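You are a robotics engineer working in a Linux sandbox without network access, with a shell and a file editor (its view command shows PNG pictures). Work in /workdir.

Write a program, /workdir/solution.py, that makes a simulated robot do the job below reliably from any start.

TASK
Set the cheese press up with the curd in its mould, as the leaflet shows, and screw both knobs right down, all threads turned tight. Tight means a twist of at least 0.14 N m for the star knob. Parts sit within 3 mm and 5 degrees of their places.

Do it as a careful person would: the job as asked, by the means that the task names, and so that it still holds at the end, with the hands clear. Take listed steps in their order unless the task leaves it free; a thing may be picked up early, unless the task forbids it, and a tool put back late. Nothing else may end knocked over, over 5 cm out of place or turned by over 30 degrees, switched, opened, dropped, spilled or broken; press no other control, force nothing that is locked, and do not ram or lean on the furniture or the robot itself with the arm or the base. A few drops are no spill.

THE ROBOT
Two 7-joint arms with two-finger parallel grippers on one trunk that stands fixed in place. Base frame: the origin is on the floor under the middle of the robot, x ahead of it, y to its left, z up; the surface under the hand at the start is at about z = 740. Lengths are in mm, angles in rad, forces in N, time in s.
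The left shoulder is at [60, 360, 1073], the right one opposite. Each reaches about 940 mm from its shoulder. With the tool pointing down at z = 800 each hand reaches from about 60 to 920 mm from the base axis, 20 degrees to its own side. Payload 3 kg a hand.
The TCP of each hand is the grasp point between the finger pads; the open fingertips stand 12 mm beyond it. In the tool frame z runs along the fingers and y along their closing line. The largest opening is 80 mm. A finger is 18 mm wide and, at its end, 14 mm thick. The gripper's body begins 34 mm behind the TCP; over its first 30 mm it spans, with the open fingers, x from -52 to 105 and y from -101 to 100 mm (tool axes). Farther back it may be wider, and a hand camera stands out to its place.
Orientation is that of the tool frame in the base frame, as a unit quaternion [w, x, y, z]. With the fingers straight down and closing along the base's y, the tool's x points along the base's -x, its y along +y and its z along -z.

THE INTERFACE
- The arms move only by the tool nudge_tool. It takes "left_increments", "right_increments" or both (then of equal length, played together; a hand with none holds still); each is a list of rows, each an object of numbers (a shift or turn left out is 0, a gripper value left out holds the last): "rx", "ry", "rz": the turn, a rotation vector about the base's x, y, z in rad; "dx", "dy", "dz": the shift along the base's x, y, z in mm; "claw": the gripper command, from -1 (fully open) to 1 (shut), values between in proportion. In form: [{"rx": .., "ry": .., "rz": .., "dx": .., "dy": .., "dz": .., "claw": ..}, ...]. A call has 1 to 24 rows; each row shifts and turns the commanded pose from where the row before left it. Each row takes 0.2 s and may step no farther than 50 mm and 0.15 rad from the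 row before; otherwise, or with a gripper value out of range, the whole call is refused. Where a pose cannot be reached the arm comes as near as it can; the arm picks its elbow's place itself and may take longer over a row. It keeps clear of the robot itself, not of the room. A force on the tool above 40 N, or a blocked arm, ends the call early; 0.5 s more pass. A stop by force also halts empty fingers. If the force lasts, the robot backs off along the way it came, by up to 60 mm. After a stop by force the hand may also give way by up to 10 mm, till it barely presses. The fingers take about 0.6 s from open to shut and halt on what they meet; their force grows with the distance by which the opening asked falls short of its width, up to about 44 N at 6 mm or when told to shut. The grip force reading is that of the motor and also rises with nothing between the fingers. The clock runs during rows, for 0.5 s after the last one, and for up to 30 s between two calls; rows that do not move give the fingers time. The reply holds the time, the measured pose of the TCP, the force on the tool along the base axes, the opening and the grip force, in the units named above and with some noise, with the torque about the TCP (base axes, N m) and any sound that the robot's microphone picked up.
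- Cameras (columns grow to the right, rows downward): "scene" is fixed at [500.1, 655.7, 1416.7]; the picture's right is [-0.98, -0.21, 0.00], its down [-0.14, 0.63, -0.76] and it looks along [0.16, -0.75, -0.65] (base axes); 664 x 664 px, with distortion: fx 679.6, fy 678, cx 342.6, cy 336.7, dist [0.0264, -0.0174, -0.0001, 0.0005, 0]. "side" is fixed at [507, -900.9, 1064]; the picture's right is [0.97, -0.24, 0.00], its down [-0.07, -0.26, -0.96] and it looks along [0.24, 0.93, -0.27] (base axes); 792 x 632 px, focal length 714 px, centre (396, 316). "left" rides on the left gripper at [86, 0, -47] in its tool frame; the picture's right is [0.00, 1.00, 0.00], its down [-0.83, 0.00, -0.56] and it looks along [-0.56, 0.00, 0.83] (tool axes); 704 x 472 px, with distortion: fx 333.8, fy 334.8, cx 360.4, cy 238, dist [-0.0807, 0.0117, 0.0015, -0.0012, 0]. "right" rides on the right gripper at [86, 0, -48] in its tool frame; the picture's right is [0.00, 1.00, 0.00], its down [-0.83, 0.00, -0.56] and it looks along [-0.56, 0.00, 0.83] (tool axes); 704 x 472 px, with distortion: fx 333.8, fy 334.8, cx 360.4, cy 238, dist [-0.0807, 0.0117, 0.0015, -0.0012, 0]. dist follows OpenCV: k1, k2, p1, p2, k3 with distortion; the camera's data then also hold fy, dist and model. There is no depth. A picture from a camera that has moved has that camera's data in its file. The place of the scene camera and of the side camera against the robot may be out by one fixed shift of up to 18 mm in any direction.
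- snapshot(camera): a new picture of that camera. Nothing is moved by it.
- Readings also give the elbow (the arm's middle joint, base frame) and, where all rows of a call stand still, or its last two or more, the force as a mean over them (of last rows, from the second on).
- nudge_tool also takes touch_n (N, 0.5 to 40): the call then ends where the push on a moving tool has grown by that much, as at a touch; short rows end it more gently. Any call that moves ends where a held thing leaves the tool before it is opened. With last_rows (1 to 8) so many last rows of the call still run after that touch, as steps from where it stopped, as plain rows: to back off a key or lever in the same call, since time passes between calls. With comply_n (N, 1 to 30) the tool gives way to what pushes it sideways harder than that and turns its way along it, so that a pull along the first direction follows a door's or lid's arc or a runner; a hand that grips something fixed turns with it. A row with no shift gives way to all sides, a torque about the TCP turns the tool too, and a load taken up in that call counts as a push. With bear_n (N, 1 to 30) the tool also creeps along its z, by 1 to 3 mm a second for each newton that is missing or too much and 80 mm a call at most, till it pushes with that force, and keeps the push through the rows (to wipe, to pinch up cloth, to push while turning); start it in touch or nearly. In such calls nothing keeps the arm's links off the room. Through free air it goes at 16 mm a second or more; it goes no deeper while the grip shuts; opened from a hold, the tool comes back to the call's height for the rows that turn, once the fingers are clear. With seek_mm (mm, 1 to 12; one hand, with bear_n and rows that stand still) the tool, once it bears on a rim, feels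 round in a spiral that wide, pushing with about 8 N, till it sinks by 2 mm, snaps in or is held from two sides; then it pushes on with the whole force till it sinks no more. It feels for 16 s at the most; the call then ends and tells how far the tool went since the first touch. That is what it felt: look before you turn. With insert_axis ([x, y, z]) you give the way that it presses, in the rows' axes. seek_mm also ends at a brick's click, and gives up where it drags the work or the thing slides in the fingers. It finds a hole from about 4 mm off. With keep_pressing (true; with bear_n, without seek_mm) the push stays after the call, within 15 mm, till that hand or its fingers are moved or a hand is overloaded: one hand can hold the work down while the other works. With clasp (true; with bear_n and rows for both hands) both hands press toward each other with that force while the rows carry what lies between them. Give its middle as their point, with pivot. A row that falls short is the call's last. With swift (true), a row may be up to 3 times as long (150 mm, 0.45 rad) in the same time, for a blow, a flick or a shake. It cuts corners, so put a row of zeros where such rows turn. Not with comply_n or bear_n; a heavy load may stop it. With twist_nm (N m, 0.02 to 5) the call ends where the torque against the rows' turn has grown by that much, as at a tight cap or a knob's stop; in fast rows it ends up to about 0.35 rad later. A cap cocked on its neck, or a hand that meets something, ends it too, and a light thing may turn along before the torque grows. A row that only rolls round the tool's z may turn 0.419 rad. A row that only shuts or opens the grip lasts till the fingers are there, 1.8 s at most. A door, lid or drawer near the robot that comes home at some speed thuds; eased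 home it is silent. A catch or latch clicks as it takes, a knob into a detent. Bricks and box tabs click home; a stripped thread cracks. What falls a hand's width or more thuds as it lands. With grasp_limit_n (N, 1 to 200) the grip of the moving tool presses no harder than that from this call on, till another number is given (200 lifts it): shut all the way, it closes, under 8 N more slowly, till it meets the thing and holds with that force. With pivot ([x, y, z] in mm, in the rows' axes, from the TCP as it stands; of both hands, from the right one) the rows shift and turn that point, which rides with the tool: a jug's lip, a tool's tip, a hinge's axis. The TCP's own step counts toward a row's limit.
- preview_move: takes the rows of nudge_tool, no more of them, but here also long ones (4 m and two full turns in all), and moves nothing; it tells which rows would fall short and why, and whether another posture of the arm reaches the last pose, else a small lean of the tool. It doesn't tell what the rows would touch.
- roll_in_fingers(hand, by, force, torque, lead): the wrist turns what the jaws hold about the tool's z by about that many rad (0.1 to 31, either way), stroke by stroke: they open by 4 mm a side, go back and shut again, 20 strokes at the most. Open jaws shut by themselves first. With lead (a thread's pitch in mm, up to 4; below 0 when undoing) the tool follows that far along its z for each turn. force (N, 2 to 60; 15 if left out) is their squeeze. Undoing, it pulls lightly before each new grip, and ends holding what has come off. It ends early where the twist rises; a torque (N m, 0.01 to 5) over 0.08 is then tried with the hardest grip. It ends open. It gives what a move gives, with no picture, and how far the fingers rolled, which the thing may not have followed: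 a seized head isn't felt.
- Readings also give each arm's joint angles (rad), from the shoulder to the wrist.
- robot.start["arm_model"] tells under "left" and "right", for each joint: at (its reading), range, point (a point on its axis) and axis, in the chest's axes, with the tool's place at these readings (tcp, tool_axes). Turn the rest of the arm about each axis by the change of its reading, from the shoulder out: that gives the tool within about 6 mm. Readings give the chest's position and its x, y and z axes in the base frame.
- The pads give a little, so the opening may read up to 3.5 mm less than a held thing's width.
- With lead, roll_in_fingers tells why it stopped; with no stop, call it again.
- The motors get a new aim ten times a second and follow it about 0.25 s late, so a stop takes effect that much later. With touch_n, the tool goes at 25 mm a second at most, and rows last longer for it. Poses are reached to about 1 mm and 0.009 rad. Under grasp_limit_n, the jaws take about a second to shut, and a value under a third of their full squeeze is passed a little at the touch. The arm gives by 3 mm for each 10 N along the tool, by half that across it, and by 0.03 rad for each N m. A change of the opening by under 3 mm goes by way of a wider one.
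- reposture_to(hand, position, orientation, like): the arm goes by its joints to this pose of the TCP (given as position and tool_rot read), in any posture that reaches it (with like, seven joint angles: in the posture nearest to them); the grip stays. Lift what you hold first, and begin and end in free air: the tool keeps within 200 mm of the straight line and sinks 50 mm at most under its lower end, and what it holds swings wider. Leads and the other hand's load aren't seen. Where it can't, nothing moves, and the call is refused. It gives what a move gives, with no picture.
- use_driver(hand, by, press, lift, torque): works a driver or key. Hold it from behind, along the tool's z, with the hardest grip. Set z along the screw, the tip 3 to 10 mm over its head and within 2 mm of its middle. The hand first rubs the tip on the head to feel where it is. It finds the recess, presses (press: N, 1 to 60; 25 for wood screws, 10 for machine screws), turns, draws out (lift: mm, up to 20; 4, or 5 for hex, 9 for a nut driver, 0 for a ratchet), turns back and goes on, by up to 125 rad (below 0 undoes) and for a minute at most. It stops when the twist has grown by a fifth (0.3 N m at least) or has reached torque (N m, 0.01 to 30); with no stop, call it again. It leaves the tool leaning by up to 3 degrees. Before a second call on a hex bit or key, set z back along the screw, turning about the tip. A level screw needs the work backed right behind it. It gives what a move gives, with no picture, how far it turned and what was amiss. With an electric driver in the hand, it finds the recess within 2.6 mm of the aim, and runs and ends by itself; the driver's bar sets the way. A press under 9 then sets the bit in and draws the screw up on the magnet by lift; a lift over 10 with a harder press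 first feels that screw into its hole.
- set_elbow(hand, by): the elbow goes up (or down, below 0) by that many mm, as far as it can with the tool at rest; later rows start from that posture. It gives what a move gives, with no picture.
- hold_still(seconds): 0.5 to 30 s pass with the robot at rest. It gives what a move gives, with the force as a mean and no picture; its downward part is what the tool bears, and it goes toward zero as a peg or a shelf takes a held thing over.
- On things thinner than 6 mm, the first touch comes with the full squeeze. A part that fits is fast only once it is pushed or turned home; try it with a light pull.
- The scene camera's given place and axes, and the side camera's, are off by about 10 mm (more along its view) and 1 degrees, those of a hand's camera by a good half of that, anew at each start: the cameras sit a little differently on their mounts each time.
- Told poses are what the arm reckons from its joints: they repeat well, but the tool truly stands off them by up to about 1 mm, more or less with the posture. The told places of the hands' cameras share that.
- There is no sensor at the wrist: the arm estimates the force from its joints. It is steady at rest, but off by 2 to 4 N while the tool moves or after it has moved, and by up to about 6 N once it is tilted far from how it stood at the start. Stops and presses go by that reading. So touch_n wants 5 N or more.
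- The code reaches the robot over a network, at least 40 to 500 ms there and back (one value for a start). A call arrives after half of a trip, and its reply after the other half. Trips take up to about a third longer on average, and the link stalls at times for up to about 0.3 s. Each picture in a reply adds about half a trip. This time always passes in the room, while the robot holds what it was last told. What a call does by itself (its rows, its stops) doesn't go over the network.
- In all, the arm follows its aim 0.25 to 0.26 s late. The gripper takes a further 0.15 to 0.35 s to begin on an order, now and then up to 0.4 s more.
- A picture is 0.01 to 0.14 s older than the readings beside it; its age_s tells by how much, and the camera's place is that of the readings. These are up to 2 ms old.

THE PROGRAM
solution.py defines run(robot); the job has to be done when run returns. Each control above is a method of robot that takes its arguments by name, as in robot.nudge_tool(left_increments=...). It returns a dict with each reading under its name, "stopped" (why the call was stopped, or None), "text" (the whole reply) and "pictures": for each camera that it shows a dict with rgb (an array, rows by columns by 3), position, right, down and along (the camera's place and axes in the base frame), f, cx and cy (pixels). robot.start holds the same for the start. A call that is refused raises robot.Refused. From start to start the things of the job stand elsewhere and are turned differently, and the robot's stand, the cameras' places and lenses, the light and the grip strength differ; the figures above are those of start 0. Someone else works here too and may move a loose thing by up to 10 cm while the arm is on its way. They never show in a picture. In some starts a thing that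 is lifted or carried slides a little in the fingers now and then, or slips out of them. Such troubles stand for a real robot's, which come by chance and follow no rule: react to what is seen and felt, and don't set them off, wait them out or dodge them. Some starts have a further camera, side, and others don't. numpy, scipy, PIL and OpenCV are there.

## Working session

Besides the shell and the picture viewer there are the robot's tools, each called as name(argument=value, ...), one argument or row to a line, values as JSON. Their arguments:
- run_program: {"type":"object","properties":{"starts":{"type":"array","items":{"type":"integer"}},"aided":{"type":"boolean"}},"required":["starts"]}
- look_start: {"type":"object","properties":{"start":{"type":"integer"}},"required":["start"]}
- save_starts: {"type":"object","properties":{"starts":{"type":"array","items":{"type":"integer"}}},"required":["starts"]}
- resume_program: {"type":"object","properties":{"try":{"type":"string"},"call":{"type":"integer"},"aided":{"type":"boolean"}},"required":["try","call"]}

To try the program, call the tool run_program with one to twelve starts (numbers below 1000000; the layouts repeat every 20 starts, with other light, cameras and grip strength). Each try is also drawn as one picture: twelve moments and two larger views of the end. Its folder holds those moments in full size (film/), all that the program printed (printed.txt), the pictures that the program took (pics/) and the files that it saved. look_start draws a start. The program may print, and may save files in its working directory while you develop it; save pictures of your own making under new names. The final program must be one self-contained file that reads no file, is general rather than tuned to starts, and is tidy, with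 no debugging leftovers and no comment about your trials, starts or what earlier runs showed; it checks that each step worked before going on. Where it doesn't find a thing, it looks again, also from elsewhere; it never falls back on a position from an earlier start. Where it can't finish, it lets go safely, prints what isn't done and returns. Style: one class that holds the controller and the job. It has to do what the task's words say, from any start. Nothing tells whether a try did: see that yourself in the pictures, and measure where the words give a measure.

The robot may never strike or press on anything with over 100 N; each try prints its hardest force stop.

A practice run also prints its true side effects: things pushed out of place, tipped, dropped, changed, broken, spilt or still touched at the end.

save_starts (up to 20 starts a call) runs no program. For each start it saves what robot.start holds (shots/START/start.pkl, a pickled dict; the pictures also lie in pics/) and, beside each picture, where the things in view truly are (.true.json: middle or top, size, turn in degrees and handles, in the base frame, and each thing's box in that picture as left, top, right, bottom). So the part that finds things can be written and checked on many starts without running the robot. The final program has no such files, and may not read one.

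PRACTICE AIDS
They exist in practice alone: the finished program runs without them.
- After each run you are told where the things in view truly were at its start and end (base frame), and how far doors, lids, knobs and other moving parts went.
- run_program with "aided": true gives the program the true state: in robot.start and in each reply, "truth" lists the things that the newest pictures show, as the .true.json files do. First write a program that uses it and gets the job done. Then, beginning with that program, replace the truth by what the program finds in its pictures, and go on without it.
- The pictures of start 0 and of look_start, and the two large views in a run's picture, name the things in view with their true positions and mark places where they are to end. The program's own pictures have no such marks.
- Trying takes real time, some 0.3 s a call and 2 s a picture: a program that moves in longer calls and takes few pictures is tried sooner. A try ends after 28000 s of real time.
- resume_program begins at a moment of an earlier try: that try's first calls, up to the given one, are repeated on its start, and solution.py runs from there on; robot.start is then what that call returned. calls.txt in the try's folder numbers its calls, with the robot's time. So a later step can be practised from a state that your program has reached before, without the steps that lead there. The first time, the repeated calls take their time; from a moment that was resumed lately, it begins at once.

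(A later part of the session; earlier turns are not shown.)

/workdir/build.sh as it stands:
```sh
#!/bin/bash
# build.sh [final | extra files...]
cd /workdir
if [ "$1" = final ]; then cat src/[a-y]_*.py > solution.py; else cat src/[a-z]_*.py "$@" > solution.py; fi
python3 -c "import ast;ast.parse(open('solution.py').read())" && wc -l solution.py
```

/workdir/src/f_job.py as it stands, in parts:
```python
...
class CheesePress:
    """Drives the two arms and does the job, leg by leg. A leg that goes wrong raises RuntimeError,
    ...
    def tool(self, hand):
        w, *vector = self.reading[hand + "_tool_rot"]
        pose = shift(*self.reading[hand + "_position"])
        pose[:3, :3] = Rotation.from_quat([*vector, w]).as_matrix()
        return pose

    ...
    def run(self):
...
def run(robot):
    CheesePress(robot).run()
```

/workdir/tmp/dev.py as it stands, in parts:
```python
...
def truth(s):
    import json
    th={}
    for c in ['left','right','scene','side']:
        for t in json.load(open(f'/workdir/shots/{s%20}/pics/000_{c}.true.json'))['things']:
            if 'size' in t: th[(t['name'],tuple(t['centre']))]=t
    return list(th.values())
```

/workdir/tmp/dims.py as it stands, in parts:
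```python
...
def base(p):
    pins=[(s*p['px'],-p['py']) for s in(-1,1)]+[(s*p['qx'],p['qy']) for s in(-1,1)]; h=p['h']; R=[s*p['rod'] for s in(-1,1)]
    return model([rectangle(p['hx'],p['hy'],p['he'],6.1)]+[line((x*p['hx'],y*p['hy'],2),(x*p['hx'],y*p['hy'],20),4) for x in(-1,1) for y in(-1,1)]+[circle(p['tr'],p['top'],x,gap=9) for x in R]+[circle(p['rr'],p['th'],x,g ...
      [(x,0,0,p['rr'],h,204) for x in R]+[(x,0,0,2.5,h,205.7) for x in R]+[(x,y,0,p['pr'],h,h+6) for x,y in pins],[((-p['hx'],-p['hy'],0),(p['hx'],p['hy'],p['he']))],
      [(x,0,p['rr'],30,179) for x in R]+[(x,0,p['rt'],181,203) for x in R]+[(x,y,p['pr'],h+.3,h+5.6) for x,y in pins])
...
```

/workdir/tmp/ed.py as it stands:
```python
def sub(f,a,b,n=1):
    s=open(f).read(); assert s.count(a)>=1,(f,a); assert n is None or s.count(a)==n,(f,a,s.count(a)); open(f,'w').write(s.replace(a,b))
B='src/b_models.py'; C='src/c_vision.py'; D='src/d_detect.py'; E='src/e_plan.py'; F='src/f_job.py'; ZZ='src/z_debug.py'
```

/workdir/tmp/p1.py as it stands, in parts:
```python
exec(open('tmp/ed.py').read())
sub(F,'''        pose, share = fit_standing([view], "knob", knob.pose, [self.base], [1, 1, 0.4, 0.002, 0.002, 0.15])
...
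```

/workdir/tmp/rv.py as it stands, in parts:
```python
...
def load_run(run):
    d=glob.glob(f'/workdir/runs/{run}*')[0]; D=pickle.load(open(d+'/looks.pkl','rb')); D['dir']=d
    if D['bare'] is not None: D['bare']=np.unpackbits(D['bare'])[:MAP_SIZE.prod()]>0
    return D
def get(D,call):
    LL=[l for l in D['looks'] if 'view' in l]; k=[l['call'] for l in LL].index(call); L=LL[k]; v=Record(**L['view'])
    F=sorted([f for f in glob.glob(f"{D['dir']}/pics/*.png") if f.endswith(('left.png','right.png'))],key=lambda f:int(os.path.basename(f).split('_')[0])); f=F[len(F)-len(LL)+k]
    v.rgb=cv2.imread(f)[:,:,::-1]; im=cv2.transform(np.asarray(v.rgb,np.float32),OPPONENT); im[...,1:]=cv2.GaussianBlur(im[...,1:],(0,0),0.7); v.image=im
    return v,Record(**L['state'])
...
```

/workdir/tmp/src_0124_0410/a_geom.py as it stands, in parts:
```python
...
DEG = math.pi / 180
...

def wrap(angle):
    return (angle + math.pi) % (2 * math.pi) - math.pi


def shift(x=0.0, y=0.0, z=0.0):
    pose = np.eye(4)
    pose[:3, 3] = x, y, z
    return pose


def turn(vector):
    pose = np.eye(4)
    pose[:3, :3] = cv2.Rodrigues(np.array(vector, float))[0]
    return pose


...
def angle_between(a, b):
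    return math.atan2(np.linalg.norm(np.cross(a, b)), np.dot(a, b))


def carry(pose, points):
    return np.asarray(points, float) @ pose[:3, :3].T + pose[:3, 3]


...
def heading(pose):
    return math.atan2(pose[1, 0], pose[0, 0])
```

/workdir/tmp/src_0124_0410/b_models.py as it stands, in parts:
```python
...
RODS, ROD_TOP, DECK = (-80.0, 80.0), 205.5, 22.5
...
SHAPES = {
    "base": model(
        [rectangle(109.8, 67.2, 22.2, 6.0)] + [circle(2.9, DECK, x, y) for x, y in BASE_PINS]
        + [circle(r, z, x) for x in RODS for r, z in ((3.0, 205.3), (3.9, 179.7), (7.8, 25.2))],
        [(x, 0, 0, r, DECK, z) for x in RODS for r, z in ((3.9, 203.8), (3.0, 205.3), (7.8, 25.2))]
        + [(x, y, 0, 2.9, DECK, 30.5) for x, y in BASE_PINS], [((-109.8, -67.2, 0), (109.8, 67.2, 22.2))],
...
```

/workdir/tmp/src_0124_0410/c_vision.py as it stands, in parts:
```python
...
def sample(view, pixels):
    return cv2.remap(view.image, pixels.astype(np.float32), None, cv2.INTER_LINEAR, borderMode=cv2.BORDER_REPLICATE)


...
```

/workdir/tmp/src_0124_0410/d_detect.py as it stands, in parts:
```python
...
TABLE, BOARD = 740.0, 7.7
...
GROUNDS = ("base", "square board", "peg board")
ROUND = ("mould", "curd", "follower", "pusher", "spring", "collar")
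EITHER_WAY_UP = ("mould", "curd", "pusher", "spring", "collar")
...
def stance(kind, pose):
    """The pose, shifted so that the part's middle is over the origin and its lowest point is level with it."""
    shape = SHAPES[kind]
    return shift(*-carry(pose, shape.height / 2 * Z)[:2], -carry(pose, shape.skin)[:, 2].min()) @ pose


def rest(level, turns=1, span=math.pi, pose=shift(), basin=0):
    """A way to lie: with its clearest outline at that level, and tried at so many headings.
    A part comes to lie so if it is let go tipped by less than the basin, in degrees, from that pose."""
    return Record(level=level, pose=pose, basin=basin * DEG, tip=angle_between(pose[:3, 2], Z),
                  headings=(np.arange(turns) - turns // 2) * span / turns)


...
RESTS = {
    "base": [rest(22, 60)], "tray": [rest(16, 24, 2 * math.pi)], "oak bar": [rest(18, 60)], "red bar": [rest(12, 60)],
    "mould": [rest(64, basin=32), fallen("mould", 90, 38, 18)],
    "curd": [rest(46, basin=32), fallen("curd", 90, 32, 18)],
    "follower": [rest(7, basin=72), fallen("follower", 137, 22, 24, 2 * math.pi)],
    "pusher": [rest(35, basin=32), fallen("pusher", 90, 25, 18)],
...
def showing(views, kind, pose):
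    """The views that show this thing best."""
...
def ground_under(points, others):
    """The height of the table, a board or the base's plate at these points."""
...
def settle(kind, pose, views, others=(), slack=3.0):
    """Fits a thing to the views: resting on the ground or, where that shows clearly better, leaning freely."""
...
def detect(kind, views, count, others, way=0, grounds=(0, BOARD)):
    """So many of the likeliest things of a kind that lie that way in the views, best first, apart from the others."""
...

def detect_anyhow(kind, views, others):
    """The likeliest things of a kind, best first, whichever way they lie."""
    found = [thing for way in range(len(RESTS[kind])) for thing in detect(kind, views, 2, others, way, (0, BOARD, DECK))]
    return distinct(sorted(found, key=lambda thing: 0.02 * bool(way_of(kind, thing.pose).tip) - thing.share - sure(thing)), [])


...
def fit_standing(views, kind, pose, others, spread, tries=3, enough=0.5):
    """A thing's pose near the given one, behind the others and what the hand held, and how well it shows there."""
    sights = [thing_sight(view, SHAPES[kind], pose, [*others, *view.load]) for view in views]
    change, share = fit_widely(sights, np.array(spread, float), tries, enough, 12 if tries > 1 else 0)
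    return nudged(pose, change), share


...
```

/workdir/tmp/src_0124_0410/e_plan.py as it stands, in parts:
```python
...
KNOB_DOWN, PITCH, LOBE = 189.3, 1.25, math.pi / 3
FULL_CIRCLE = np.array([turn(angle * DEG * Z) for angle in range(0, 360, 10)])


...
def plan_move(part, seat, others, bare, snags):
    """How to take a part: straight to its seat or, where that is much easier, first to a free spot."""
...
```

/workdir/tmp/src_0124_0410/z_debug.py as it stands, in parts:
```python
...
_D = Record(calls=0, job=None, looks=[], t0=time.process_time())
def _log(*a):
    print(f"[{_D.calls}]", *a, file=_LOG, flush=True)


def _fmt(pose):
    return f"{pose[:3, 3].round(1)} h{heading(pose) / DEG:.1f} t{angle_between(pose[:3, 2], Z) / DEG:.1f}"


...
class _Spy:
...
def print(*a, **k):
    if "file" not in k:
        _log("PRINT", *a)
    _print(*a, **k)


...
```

```bash
cd /workdir && grep -h -H "held thing left" runs/01[4-8]*/log.txt runs/02[12]*/log.txt | grep -v PRINT | sed 's/the held thing left the tool; the commanded pose is now the measured one//; s/nudge_tool stopped in//; s/log.txt//' | cut -c6-130
```

```text
014_start61/:[115]   !  row 1 (left hand):  [] [571.2, 250.9, 787.7] F [-0.6, 0.6, 1.3] w 51.1
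014_start61/:[116]   !  row 4 (left hand):  [] [571.2, 251.3, 812.1] F [1.0, 1.3, 0.8] w 38.5
014_start61/:[147]   !  row 4 (left hand):  [] [569.6, 250.3, 813.2] F [0.6, 0.0, 0.4] w 38.0
014_start62/:[118]   !  row 4 (left hand):  [] [682.2, 342.1, 820.1] F [-1.6, 1.6, 0.7] w 38.8
014_start62/:[645]   !  row 4 (right hand):  [] [649.6, -396.2, 790.9] F [1.7, -3.2, -1.3] w 0.0
014_start66/:[282]   !  row 15 (right hand):  [] [601.3, -135.3, 958.1] F [1.0, 0.0, -1.2] w 0.0
014_start68/:[51]   !  row 4 (left hand):  [] [634.9, 216.2, 796.3] F [0.9, -1.2, 0.6] w 0.0
014_start68/:[82]   !  row 4 (left hand):  [] [638.5, 217.0, 795.8] F [0.1, -0.4, 1.4] w 0.0
014_start68/:[113]   !  row 4 (left hand):  [] [633.9, 219.9, 797.6] F [-1.3, -1.0, 1.5] w 0.0
014_start68/:[144]   !  row 4 (left hand):  [] [637.7, 219.8, 797.9] F [-1.5, 0.0, 0.3] w 0.0
014_start71/:[57]   !  row 2 (left hand):  [] [871.8, 322.4, 858.5] F [-0.2, 2.9, -0.8] w 0.0
014_start71/:[124]   !  row 12 (right hand):  [] [685.0, -68.7, 973.9] F [0.5, 0.1, -1.3] w 0.0
014_start71/:[493]   !  row 3 (right hand):  [] [857.1, -218.6, 868.4] F [-0.1, -0.4, -1.8] w 0.0
014_start74/:[114]   !  row 4 (left hand):  [] [649.0, 522.7, 821.0] F [0.0, 0.2, 0.9] w 39.1
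014_start74/:[480]   !  row 14 (right hand):  ['heard: thud'] [758.6, 133.2, 972.3] F [-1.0, -1.8, 0.0] w 0.0
014_start77/:[174]   !  row 4 (left hand):  [] [576.2, 270.2, 813.0] F [0.1, 0.6, 0.3] w 39.6
014_start77/:[205]   !  row 4 (left hand):  [] [575.8, 269.8, 807.3] F [-0.4, -0.1, 0.2] w 47.2
014_start78/:[675]   !  row 1 (left hand):  [] [602.2, -87.9, 950.0] F [0.9, 0.6, -1.4] w 34.6
014_start79/:[114]   !  row 4 (left hand):  [] [677.0, 375.7, 820.9] F [0.5, 0.6, -1.4] w 35.3
015_start77/:[258]   !  row 1 (left hand):  [] [574.9, 270.1, 802.0] F [-1.2, -0.7, 1.1] w 0.0
018_start87/:[215]   !  row 5 (right hand):  [] [791.6, -161.1, 929.0] F [0.7, -2.7, -1.3] w 0.0
018_start87/:[458]   !  row 9 (right hand):  [] [680.6, -112.3, 813.4] F [-1.8, 0.9, -1.7] w 0.0
018_start91/:[121]   !  row 24 (left hand):  ['heard: thud'] [754.6, 153.5, 899.5] F [-2.9, -0.4, 0.6] w 0.0
018_start93/:[322]   !  row 2 (right hand):  [] [571.9, 33.5, 858.9] F [-2.2, 0.0, 2.6] w 0.0
018_start99/:[121]   !  row 15 (left hand):  ['heard: thud, thud'] [742.8, 205.7, 947.7] F [0.0, 1.0, -1.1] w 35.5
022_start101/:[407]   !  row 24 (left hand):  [] [617.1, 43.5, 954.9] F [-0.7, -1.0, -0.3] w 0.0
022_start101/:[603]   !  row 3 (right hand):  [] [586.1, -299.5, 826.6] F [-1.1, 0.1, -1.1] w 0.0
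022_start102/:[353]   !  row 1 (right hand):  [] [816.1, -111.5, 821.4] F [0.3, -2.8, -1.1] w 0.0
022_start104/:[59]   !  row 10 (left hand):  [] [832.9, 344.6, 795.1] F [1.2, 1.1, -0.2] w 0.0
022_start104/:[103]   !  row 10 (left hand):  [] [736.8, 187.0, 912.7] F [1.6, 2.2, 1.8] w 0.0
022_start107/:[286]   !  row 11 (left hand):  ['heard: thud'] [692.1, 98.5, 951.1] F [0.0, -2.3, -0.6] w 0.0
022_start107/:[467]   !  row 21 (right hand):  [] [755.7, -94.1, 940.5] F [-1.0, 0.4, -0.4] w 0.0
022_start114/:[375]   !  row 3 (right hand):  [] [829.4, -210.9, 813.7] F [-0.4, 1.1, 1.1] w 0.0
022_start114/:[510]   !  row 18 (right hand):  [] [754.8, 95.7, 933.5] F [0.8, -0.2, 0.7] w 0.0
```

```bash
cd /workdir && export OMP_NUM_THREADS=1 && cat > tmp/p2.py <<'E'
exec(open('tmp/ed.py').read())
sub(D,'''    "base": [rest(22, 60)], "tray": [rest(16, 24, 2 * math.pi)], "oak bar": [rest(18, 60)], "red bar": [rest(12, 60)],
''','''    "base": [rest(22, 60)], "tray": [rest(16, 24, 2 * math.pi, basin=55)],
    "oak bar": [rest(18, 60, basin=40)], "red bar": [rest(12, 60, basin=40)],
''')
sub(D,'''def detect_anyhow(kind, views, others):
    """The likeliest things of a kind, best first, whichever way they lie."""
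    found = [thing for way in range(len(RESTS[kind])) for thing in detect(kind, views, 2, others, way, (0, BOARD, DECK))]
''','''def propped(guess, views, others):
    """A flat part at about the place of a guess, with one side propped up on something."""
    kind, views, level = guess.kind, showing(views, guess.kind, guess.pose), turn(heading(guess.pose) * Z)
    x, y, _ = carry(guess.pose, SHAPES[kind].height / 2 * Z)
    foot = shift(x, y, ground_under(np.array([[x, y, TABLE]]), others)[0])
    if kind == "tray":
        leans = [turn(tip * DEG * side[:3, 0]) for tip in (15, 30, 45) for side in FULL_CIRCLE[::4]]
    else:
        leans = [turn(tip * DEG * level[:3, 1]) for tip in range(-32, 33, 4)]

    def best(poses, spread):
        return max((fit_standing(views, kind, pose, [], spread, 2) for pose in poses), key=lambda entry: entry[1])[0]

    pose = best([foot @ stance(kind, lean @ level) for lean in leans], [5, 5, 4, 0.1, 0.1, 0.05])
    if kind == "tray":
        pose = best(pose @ FULL_CIRCLE, [1.5, 1.5, 1.5, 0.02, 0.02, 0.06])
    return settle(kind, pose, views, others)


def detect_anyhow(kind, views, others):
    """The likeliest things of a kind, best first, whichever way they lie."""
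    found = [thing for way in range(len(RESTS[kind])) for thing in detect(kind, views, 2, others, way, (0, BOARD, DECK))]
    if kind in FLAT and all(thing.share < 0.55 for thing in found):
        found += [propped(guess, views, others) for guess in found]
''')
sub(D,'''ROUND = (''','''FLAT = ("tray", "oak bar", "red bar")
ROUND = (''')
sub(E,'''FULL_CIRCLE = np.array([turn(angle * DEG * Z) for angle in range(0, 360, 10)])
''','')
sub('src/a_geom.py','''def wrap(angle):''','''def wrap(angle):''')
E
python3 tmp/p2.py; cat src/a_geom.py; cat tmp/dev.py
```

```text
"""Assembles the cheese press as its leaflet shows and screws both knobs down.

Every thing is known by a small solid model. Models are fitted to the edges in the hand
cameras' pictures, both where they lie and while they are held; grips and paths are chosen
against the same models. Lengths are in mm, angles in rad, poses are 4 x 4 matrices.
"""
import collections
import contextlib
import itertools
import math
from types import SimpleNamespace as Record

import cv2
import numpy as np
from numpy.linalg import inv as inverse
from scipy.optimize import linprog
from scipy.spatial.transform import Rotation

# ---------------------------------------------------------------- geometry

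X, Y, Z = np.eye(3)
DEG = math.pi / 180


def unit(v):
    return v / np.maximum(np.linalg.norm(v, axis=-1, keepdims=True), 1e-9)


def wrap(angle):
    return (angle + math.pi) % (2 * math.pi) - math.pi


def shift(x=0.0, y=0.0, z=0.0):
    pose = np.eye(4)
    pose[:3, 3] = x, y, z
    return pose


def turn(vector):
    pose = np.eye(4)
    pose[:3, :3] = cv2.Rodrigues(np.array(vector, float))[0]
    return pose


def turn_between(a, b):
    """The shortest turn that takes direction a to direction b."""
    axis = np.cross(a, b)
    return turn(unit(axis) * math.atan2(np.linalg.norm(axis), np.dot(a, b)))


def turn_vector(pose):
    return Rotation.from_matrix(pose[:3, :3]).as_rotvec()


def angle_between(a, b):
    return math.atan2(np.linalg.norm(np.cross(a, b)), np.dot(a, b))


def carry(pose, points):
    return np.asarray(points, float) @ pose[:3, :3].T + pose[:3, 3]


def nudged(pose, change):
    """The pose shifted by change[:3] and turned about its own origin by change[3:6]."""
    moved = turn(change[3:6]) @ pose
    moved[:3, 3] = pose[:3, 3] + change[:3]
    return moved


def difference(start, end):
    """The change for which nudged(start, change) is end."""
    return np.r_[end[:3, 3] - start[:3, 3], turn_vector(end @ inverse(start))]


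def heading(pose):
    return math.atan2(pose[1, 0], pose[0, 0])
import sys,glob,pickle,os
sys.path.insert(0,'/workdir/tmp')
from pk import grid
for _f in sorted(glob.glob('/workdir/src/[a-y]_*.py')): exec(compile(open(_f).read(),_f,'exec'))
np.set_printoptions(suppress=True,precision=3,linewidth=200)
if 'CAMERA_MOUNT' not in globals():
    CAMERA_MOUNT=shift(86,0,-47.5); CAMERA_MOUNT[:3,:3]=Rotation.from_matrix(np.array([[0,1,0],[-0.8269,0,-0.5624],[-0.5624,0,0.8269]]).T).as_matrix()
def loadv(f):
    r=pickle.load(open(f,'rb')); h,p=list(r['pictures'].items())[0]; st=r['read']
    v=make_view(h,p,st[h+'_position'],st[h+'_grip_width']); v.rgb=p['rgb']; v.f=f; v.told=np.array(p['position']); return v
def overlay(v,items,size=360,pad=12,box=None,gamma=0.75,raw=False):
    U=[]
    for shape,pose,bl in items:
        t=trace(v,shape,pose,bl,3)
        if t is not None:
            ok=(t.strength*np.exp(-0.5*(t.places/0.8)**2)).max(1); U.append(np.c_[t.pixels,ok])
    U=np.vstack(U) if U else np.array([[352,236,0.]])
    if box is None:
        lo=U[:,:2].min(0)-pad; hi=U[:,:2].max(0)+pad; c=(lo+hi)/2; s=(hi-lo).max()
    else: c=np.array(box[:2],float); s=box[2]
    k=size/s; A=np.array([[-k,0,size/2+k*c[0]],[0,-k,size/2+k*c[1]]])
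    im=cv2.warpAffine((255*(v.rgb[:,:,::-1]/255.)**gamma).astype(np.uint8),A,(size,size),flags=cv2.INTER_CUBIC)
    if not raw:
      for x,y,o in U:
        q=A@[x,y,1]; cv2.circle(im,(int(q[0]*16),int(q[1]*16)),14,(0,255,0) if o>0.4 else (255,0,255),-1,cv2.LINE_AA,4)
    return im
def truth(s):
    import json
    th={}
    for c in ['left','right','scene','side']:
        for t in json.load(open(f'/workdir/shots/{s%20}/pics/000_{c}.true.json'))['things']:
            if 'size' in t: th[(t['name'],tuple(t['centre']))]=t
    return list(th.values())
```

```bash
cd /workdir && export OMP_NUM_THREADS=1 && cat >> src/a_geom.py <<'E'


FULL_CIRCLE = np.array([turn(angle * DEG * Z) for angle in range(0, 360, 10)])
E
cat > tmp/prop1.py <<'E'
from rv import *
import time
D=load_run('022_start104')
for calls in ([110,114,118,122],[110,114,118,122,129,133,137,141],[148,152],[164,168,172,176],[183,187,191,195]):
    views=[get(D,c)[0] for c in calls]; S=get(D,calls[-1])[1]
    t=time.time(); r=detect_anyhow('tray',views,S.things)
    print(calls,f'{time.time()-t:.1f}s',[(carry(x.pose,8.5*Z).round(1),round(heading(x.pose)/DEG),round(angle_between(x.pose[:3,2],Z)/DEG),round(x.share,2),round(x.colour,2)) for x in r])
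    if len(calls)==2: part=r[0]; SS=S
t=time.time()
seat=shift(*carry(SS.base.pose,(0,0,23.8)))@turn(heading(SS.base.pose)*Z)
p=plan_move(part,seat,SS.things,D['bare'],[])
print(p.cost,p.hand,p.opening,p.spot,p.tool,time.time()-t)
E
python3 tmp/prop1.py
```

```text
[110, 114, 118, 122] 33.7s [(array([767. , 217.8, 782.8]), 55, 33, 0.78, 0.72), (array([892.9, 125.5, 780.2]), -12, 48, 0.45, 0.5), (array([906.2, 128.4, 753.7]), -142, 6, 0.27, 0.52)]
[110, 114, 118, 122, 129, 133, 137, 141] 22.6s [(array([767. , 217.8, 783. ]), 55, 33, 0.74, 0.69)]
[148, 152] 23.7s [(array([766.7, 218. , 783.1]), 55, 33, 0.75, 0.75), (array([769.4, 217.3, 758.7]), 36, 1, 0.25, 0.72), (array([793.6, 211.3, 769.5]), 36, 17, 0.22, 0.81)]
[164, 168, 172, 176] 37.6s [(array([767.1, 217.7, 782.7]), 55, 33, 0.75, 0.7), (array([769.9, 216.4, 756.8]), 48, 1, 0.35, 0.59), (array([882.7, 156.4, 782.7]), 22, 47, 0.33, 0.55), (array([868.3, 159.2, 754.5]), 176, 0, 0.25, 0.53)]
[183, 187, 191, 195] 17.6s [(array([767.3, 218.7, 783.4]), 55, 33, 0.73, 0.6), (array([874.8, 205.3, 757.4]), -167, 13, 0.4, 0.7), (array([783.5, 219. , 755.7]), 114, 0, 0.29, 0.47)]
9.329096814880195 left 17 None [[ -0.952   0.152   0.265 752.315]
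 [  0.056   0.94   -0.336 175.733]
 [ -0.3    -0.305  -0.904 811.117]
 [  0.      0.      0.      1.   ]] 0.30927395820617676
```

```bash
cd /workdir && export OMP_NUM_THREADS=1 && cat > tmp/p3.py <<'E'
exec(open('tmp/ed.py').read())
sub(D,'''fit_standing(views, kind, pose, [], spread, 2) for pose in poses), key=lambda entry: entry[1])[0]''','''fit_standing(views[:3], kind, pose, [], spread, 2, 0) for pose in poses), key=lambda entry: entry[1])[0]''')
sub(D,'''        pose = best(pose @ FULL_CIRCLE, [1.5, 1.5, 1.5, 0.02, 0.02, 0.06])''','''        pose = best(pose @ FULL_CIRCLE[::2], [1.5, 1.5, 1.5, 0.02, 0.02, 0.1])''')
sub(D,'''    if kind in FLAT and all(thing.share < 0.55 for thing in found):
        found += [propped(guess, views, others) for guess in found]
''','''    for guess in list(found) if kind in FLAT else ():
        if all(thing.share < 0.58 for thing in found) and (thing := propped(guess, views, others)).share > 0.55:
            found.append(thing)
''')
E
python3 tmp/p3.py; python3 tmp/prop1.py
```

```text
[110, 114, 118, 122] 16.1s [(array([767. , 217.8, 782.8]), 55, 33, 0.78, 0.72), (array([906.2, 128.4, 753.7]), -142, 6, 0.27, 0.52)]
[110, 114, 118, 122, 129, 133, 137, 141] 12.7s [(array([767. , 217.8, 783. ]), 55, 33, 0.74, 0.69)]
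[148, 152] 11.2s [(array([766.7, 218. , 783.1]), 55, 33, 0.75, 0.75), (array([769.4, 217.3, 758.7]), 36, 1, 0.25, 0.72), (array([800.8, 212.8, 756. ]), -92, 0, 0.18, 0.81)]
[164, 168, 172, 176] 15.1s [(array([767.1, 217.7, 782.7]), 55, 33, 0.76, 0.7), (array([769.9, 216.4, 756.8]), 48, 1, 0.35, 0.59), (array([868.3, 159.2, 754.5]), 176, 0, 0.25, 0.53)]
[183, 187, 191, 195] 12.2s [(array([874.2, 198.2, 754.6]), 177, 8, 0.3, 0.67), (array([783.5, 219. , 755.7]), 114, 0, 0.29, 0.47)]
9.329143011045206 left 17 None [[ -0.952   0.152   0.265 752.315]
 [  0.056   0.94   -0.336 175.733]
 [ -0.3    -0.305  -0.904 811.116]
 [  0.      0.      0.      1.   ]] 0.30860352516174316
```

```bash
cd /workdir && cat > tmp/e11.py <<'E'

# ---- experiment: let parts fall in mid-travel
import random
_rng = None
LEGS_PER_STEP = 11
_travel, _play, _look0 = CheesePress.travel, CheesePress.play, CheesePress.look
_D.drop, _D.due, _D.truth = False, set(), []


def _t(self, hand, goal, high=False):
    k = len(self.fitted)
    if self.held and self.held.hand == hand and k in _D.due and self.held.spot is None:
        _D.due.discard(k)
        _D.drop = hand
    try:
        return _travel(self, hand, goal, high)
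    finally:
        if self.held and self.held.hand == hand:
            _D.drop = False


def _p(self, hand, rows, **o):
    if _D.drop == hand and sum(abs(r.get("dx", 0)) + abs(r.get("dy", 0)) for r in rows) > 40:
        k = _rng.randrange(max(1, len(rows) - 2))
        claw = float(np.clip(1 - (self.held.width + 25) / 40, -1, 1))
        _play(self, hand, rows[:k] + [dict(r, claw=claw) for r in rows[k:k + 3]])
        _log("DROP", self.held.part.kind, k, len(rows), self.reading[hand + "_position"], "rel", _fmt(inverse(self.base.pose) @ self.tool(hand) @ self.held.grip))
        _D.drop, self.reading["stopped"] = False, "drop"
        return False
    return _play(self, hand, rows, **o)


def _sd(self, knob, x):
    self.tightened.append(knob)


CheesePress.travel, CheesePress.play, CheesePress.screw_down = _t, _p, _sd
_snap = _Spy.__getattr__


def _ga(self, name):
    f = _snap(self, name)
    if name != "snapshot":
        return f

    def g(**k):
        r = f(**k)
        _D.truth.append((_D.calls, r.get("truth")))
        return r
    return g


_Spy.__getattr__ = _ga


def _main(job):
    global _rng
    _rng = random.Random(int(np.asarray(job.reading["pictures"]["scene"]["rgb"]).sum()))
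    _D.due = set(_rng.sample(range(13), 6))
    _log("DUE", sorted(_D.due))
    try:
        job.run()
    finally:
        pickle.dump(_D.truth, open("truth.pkl", "wb"))
E
./build.sh tmp/e11.py
```

```text
2277 solution.py
```

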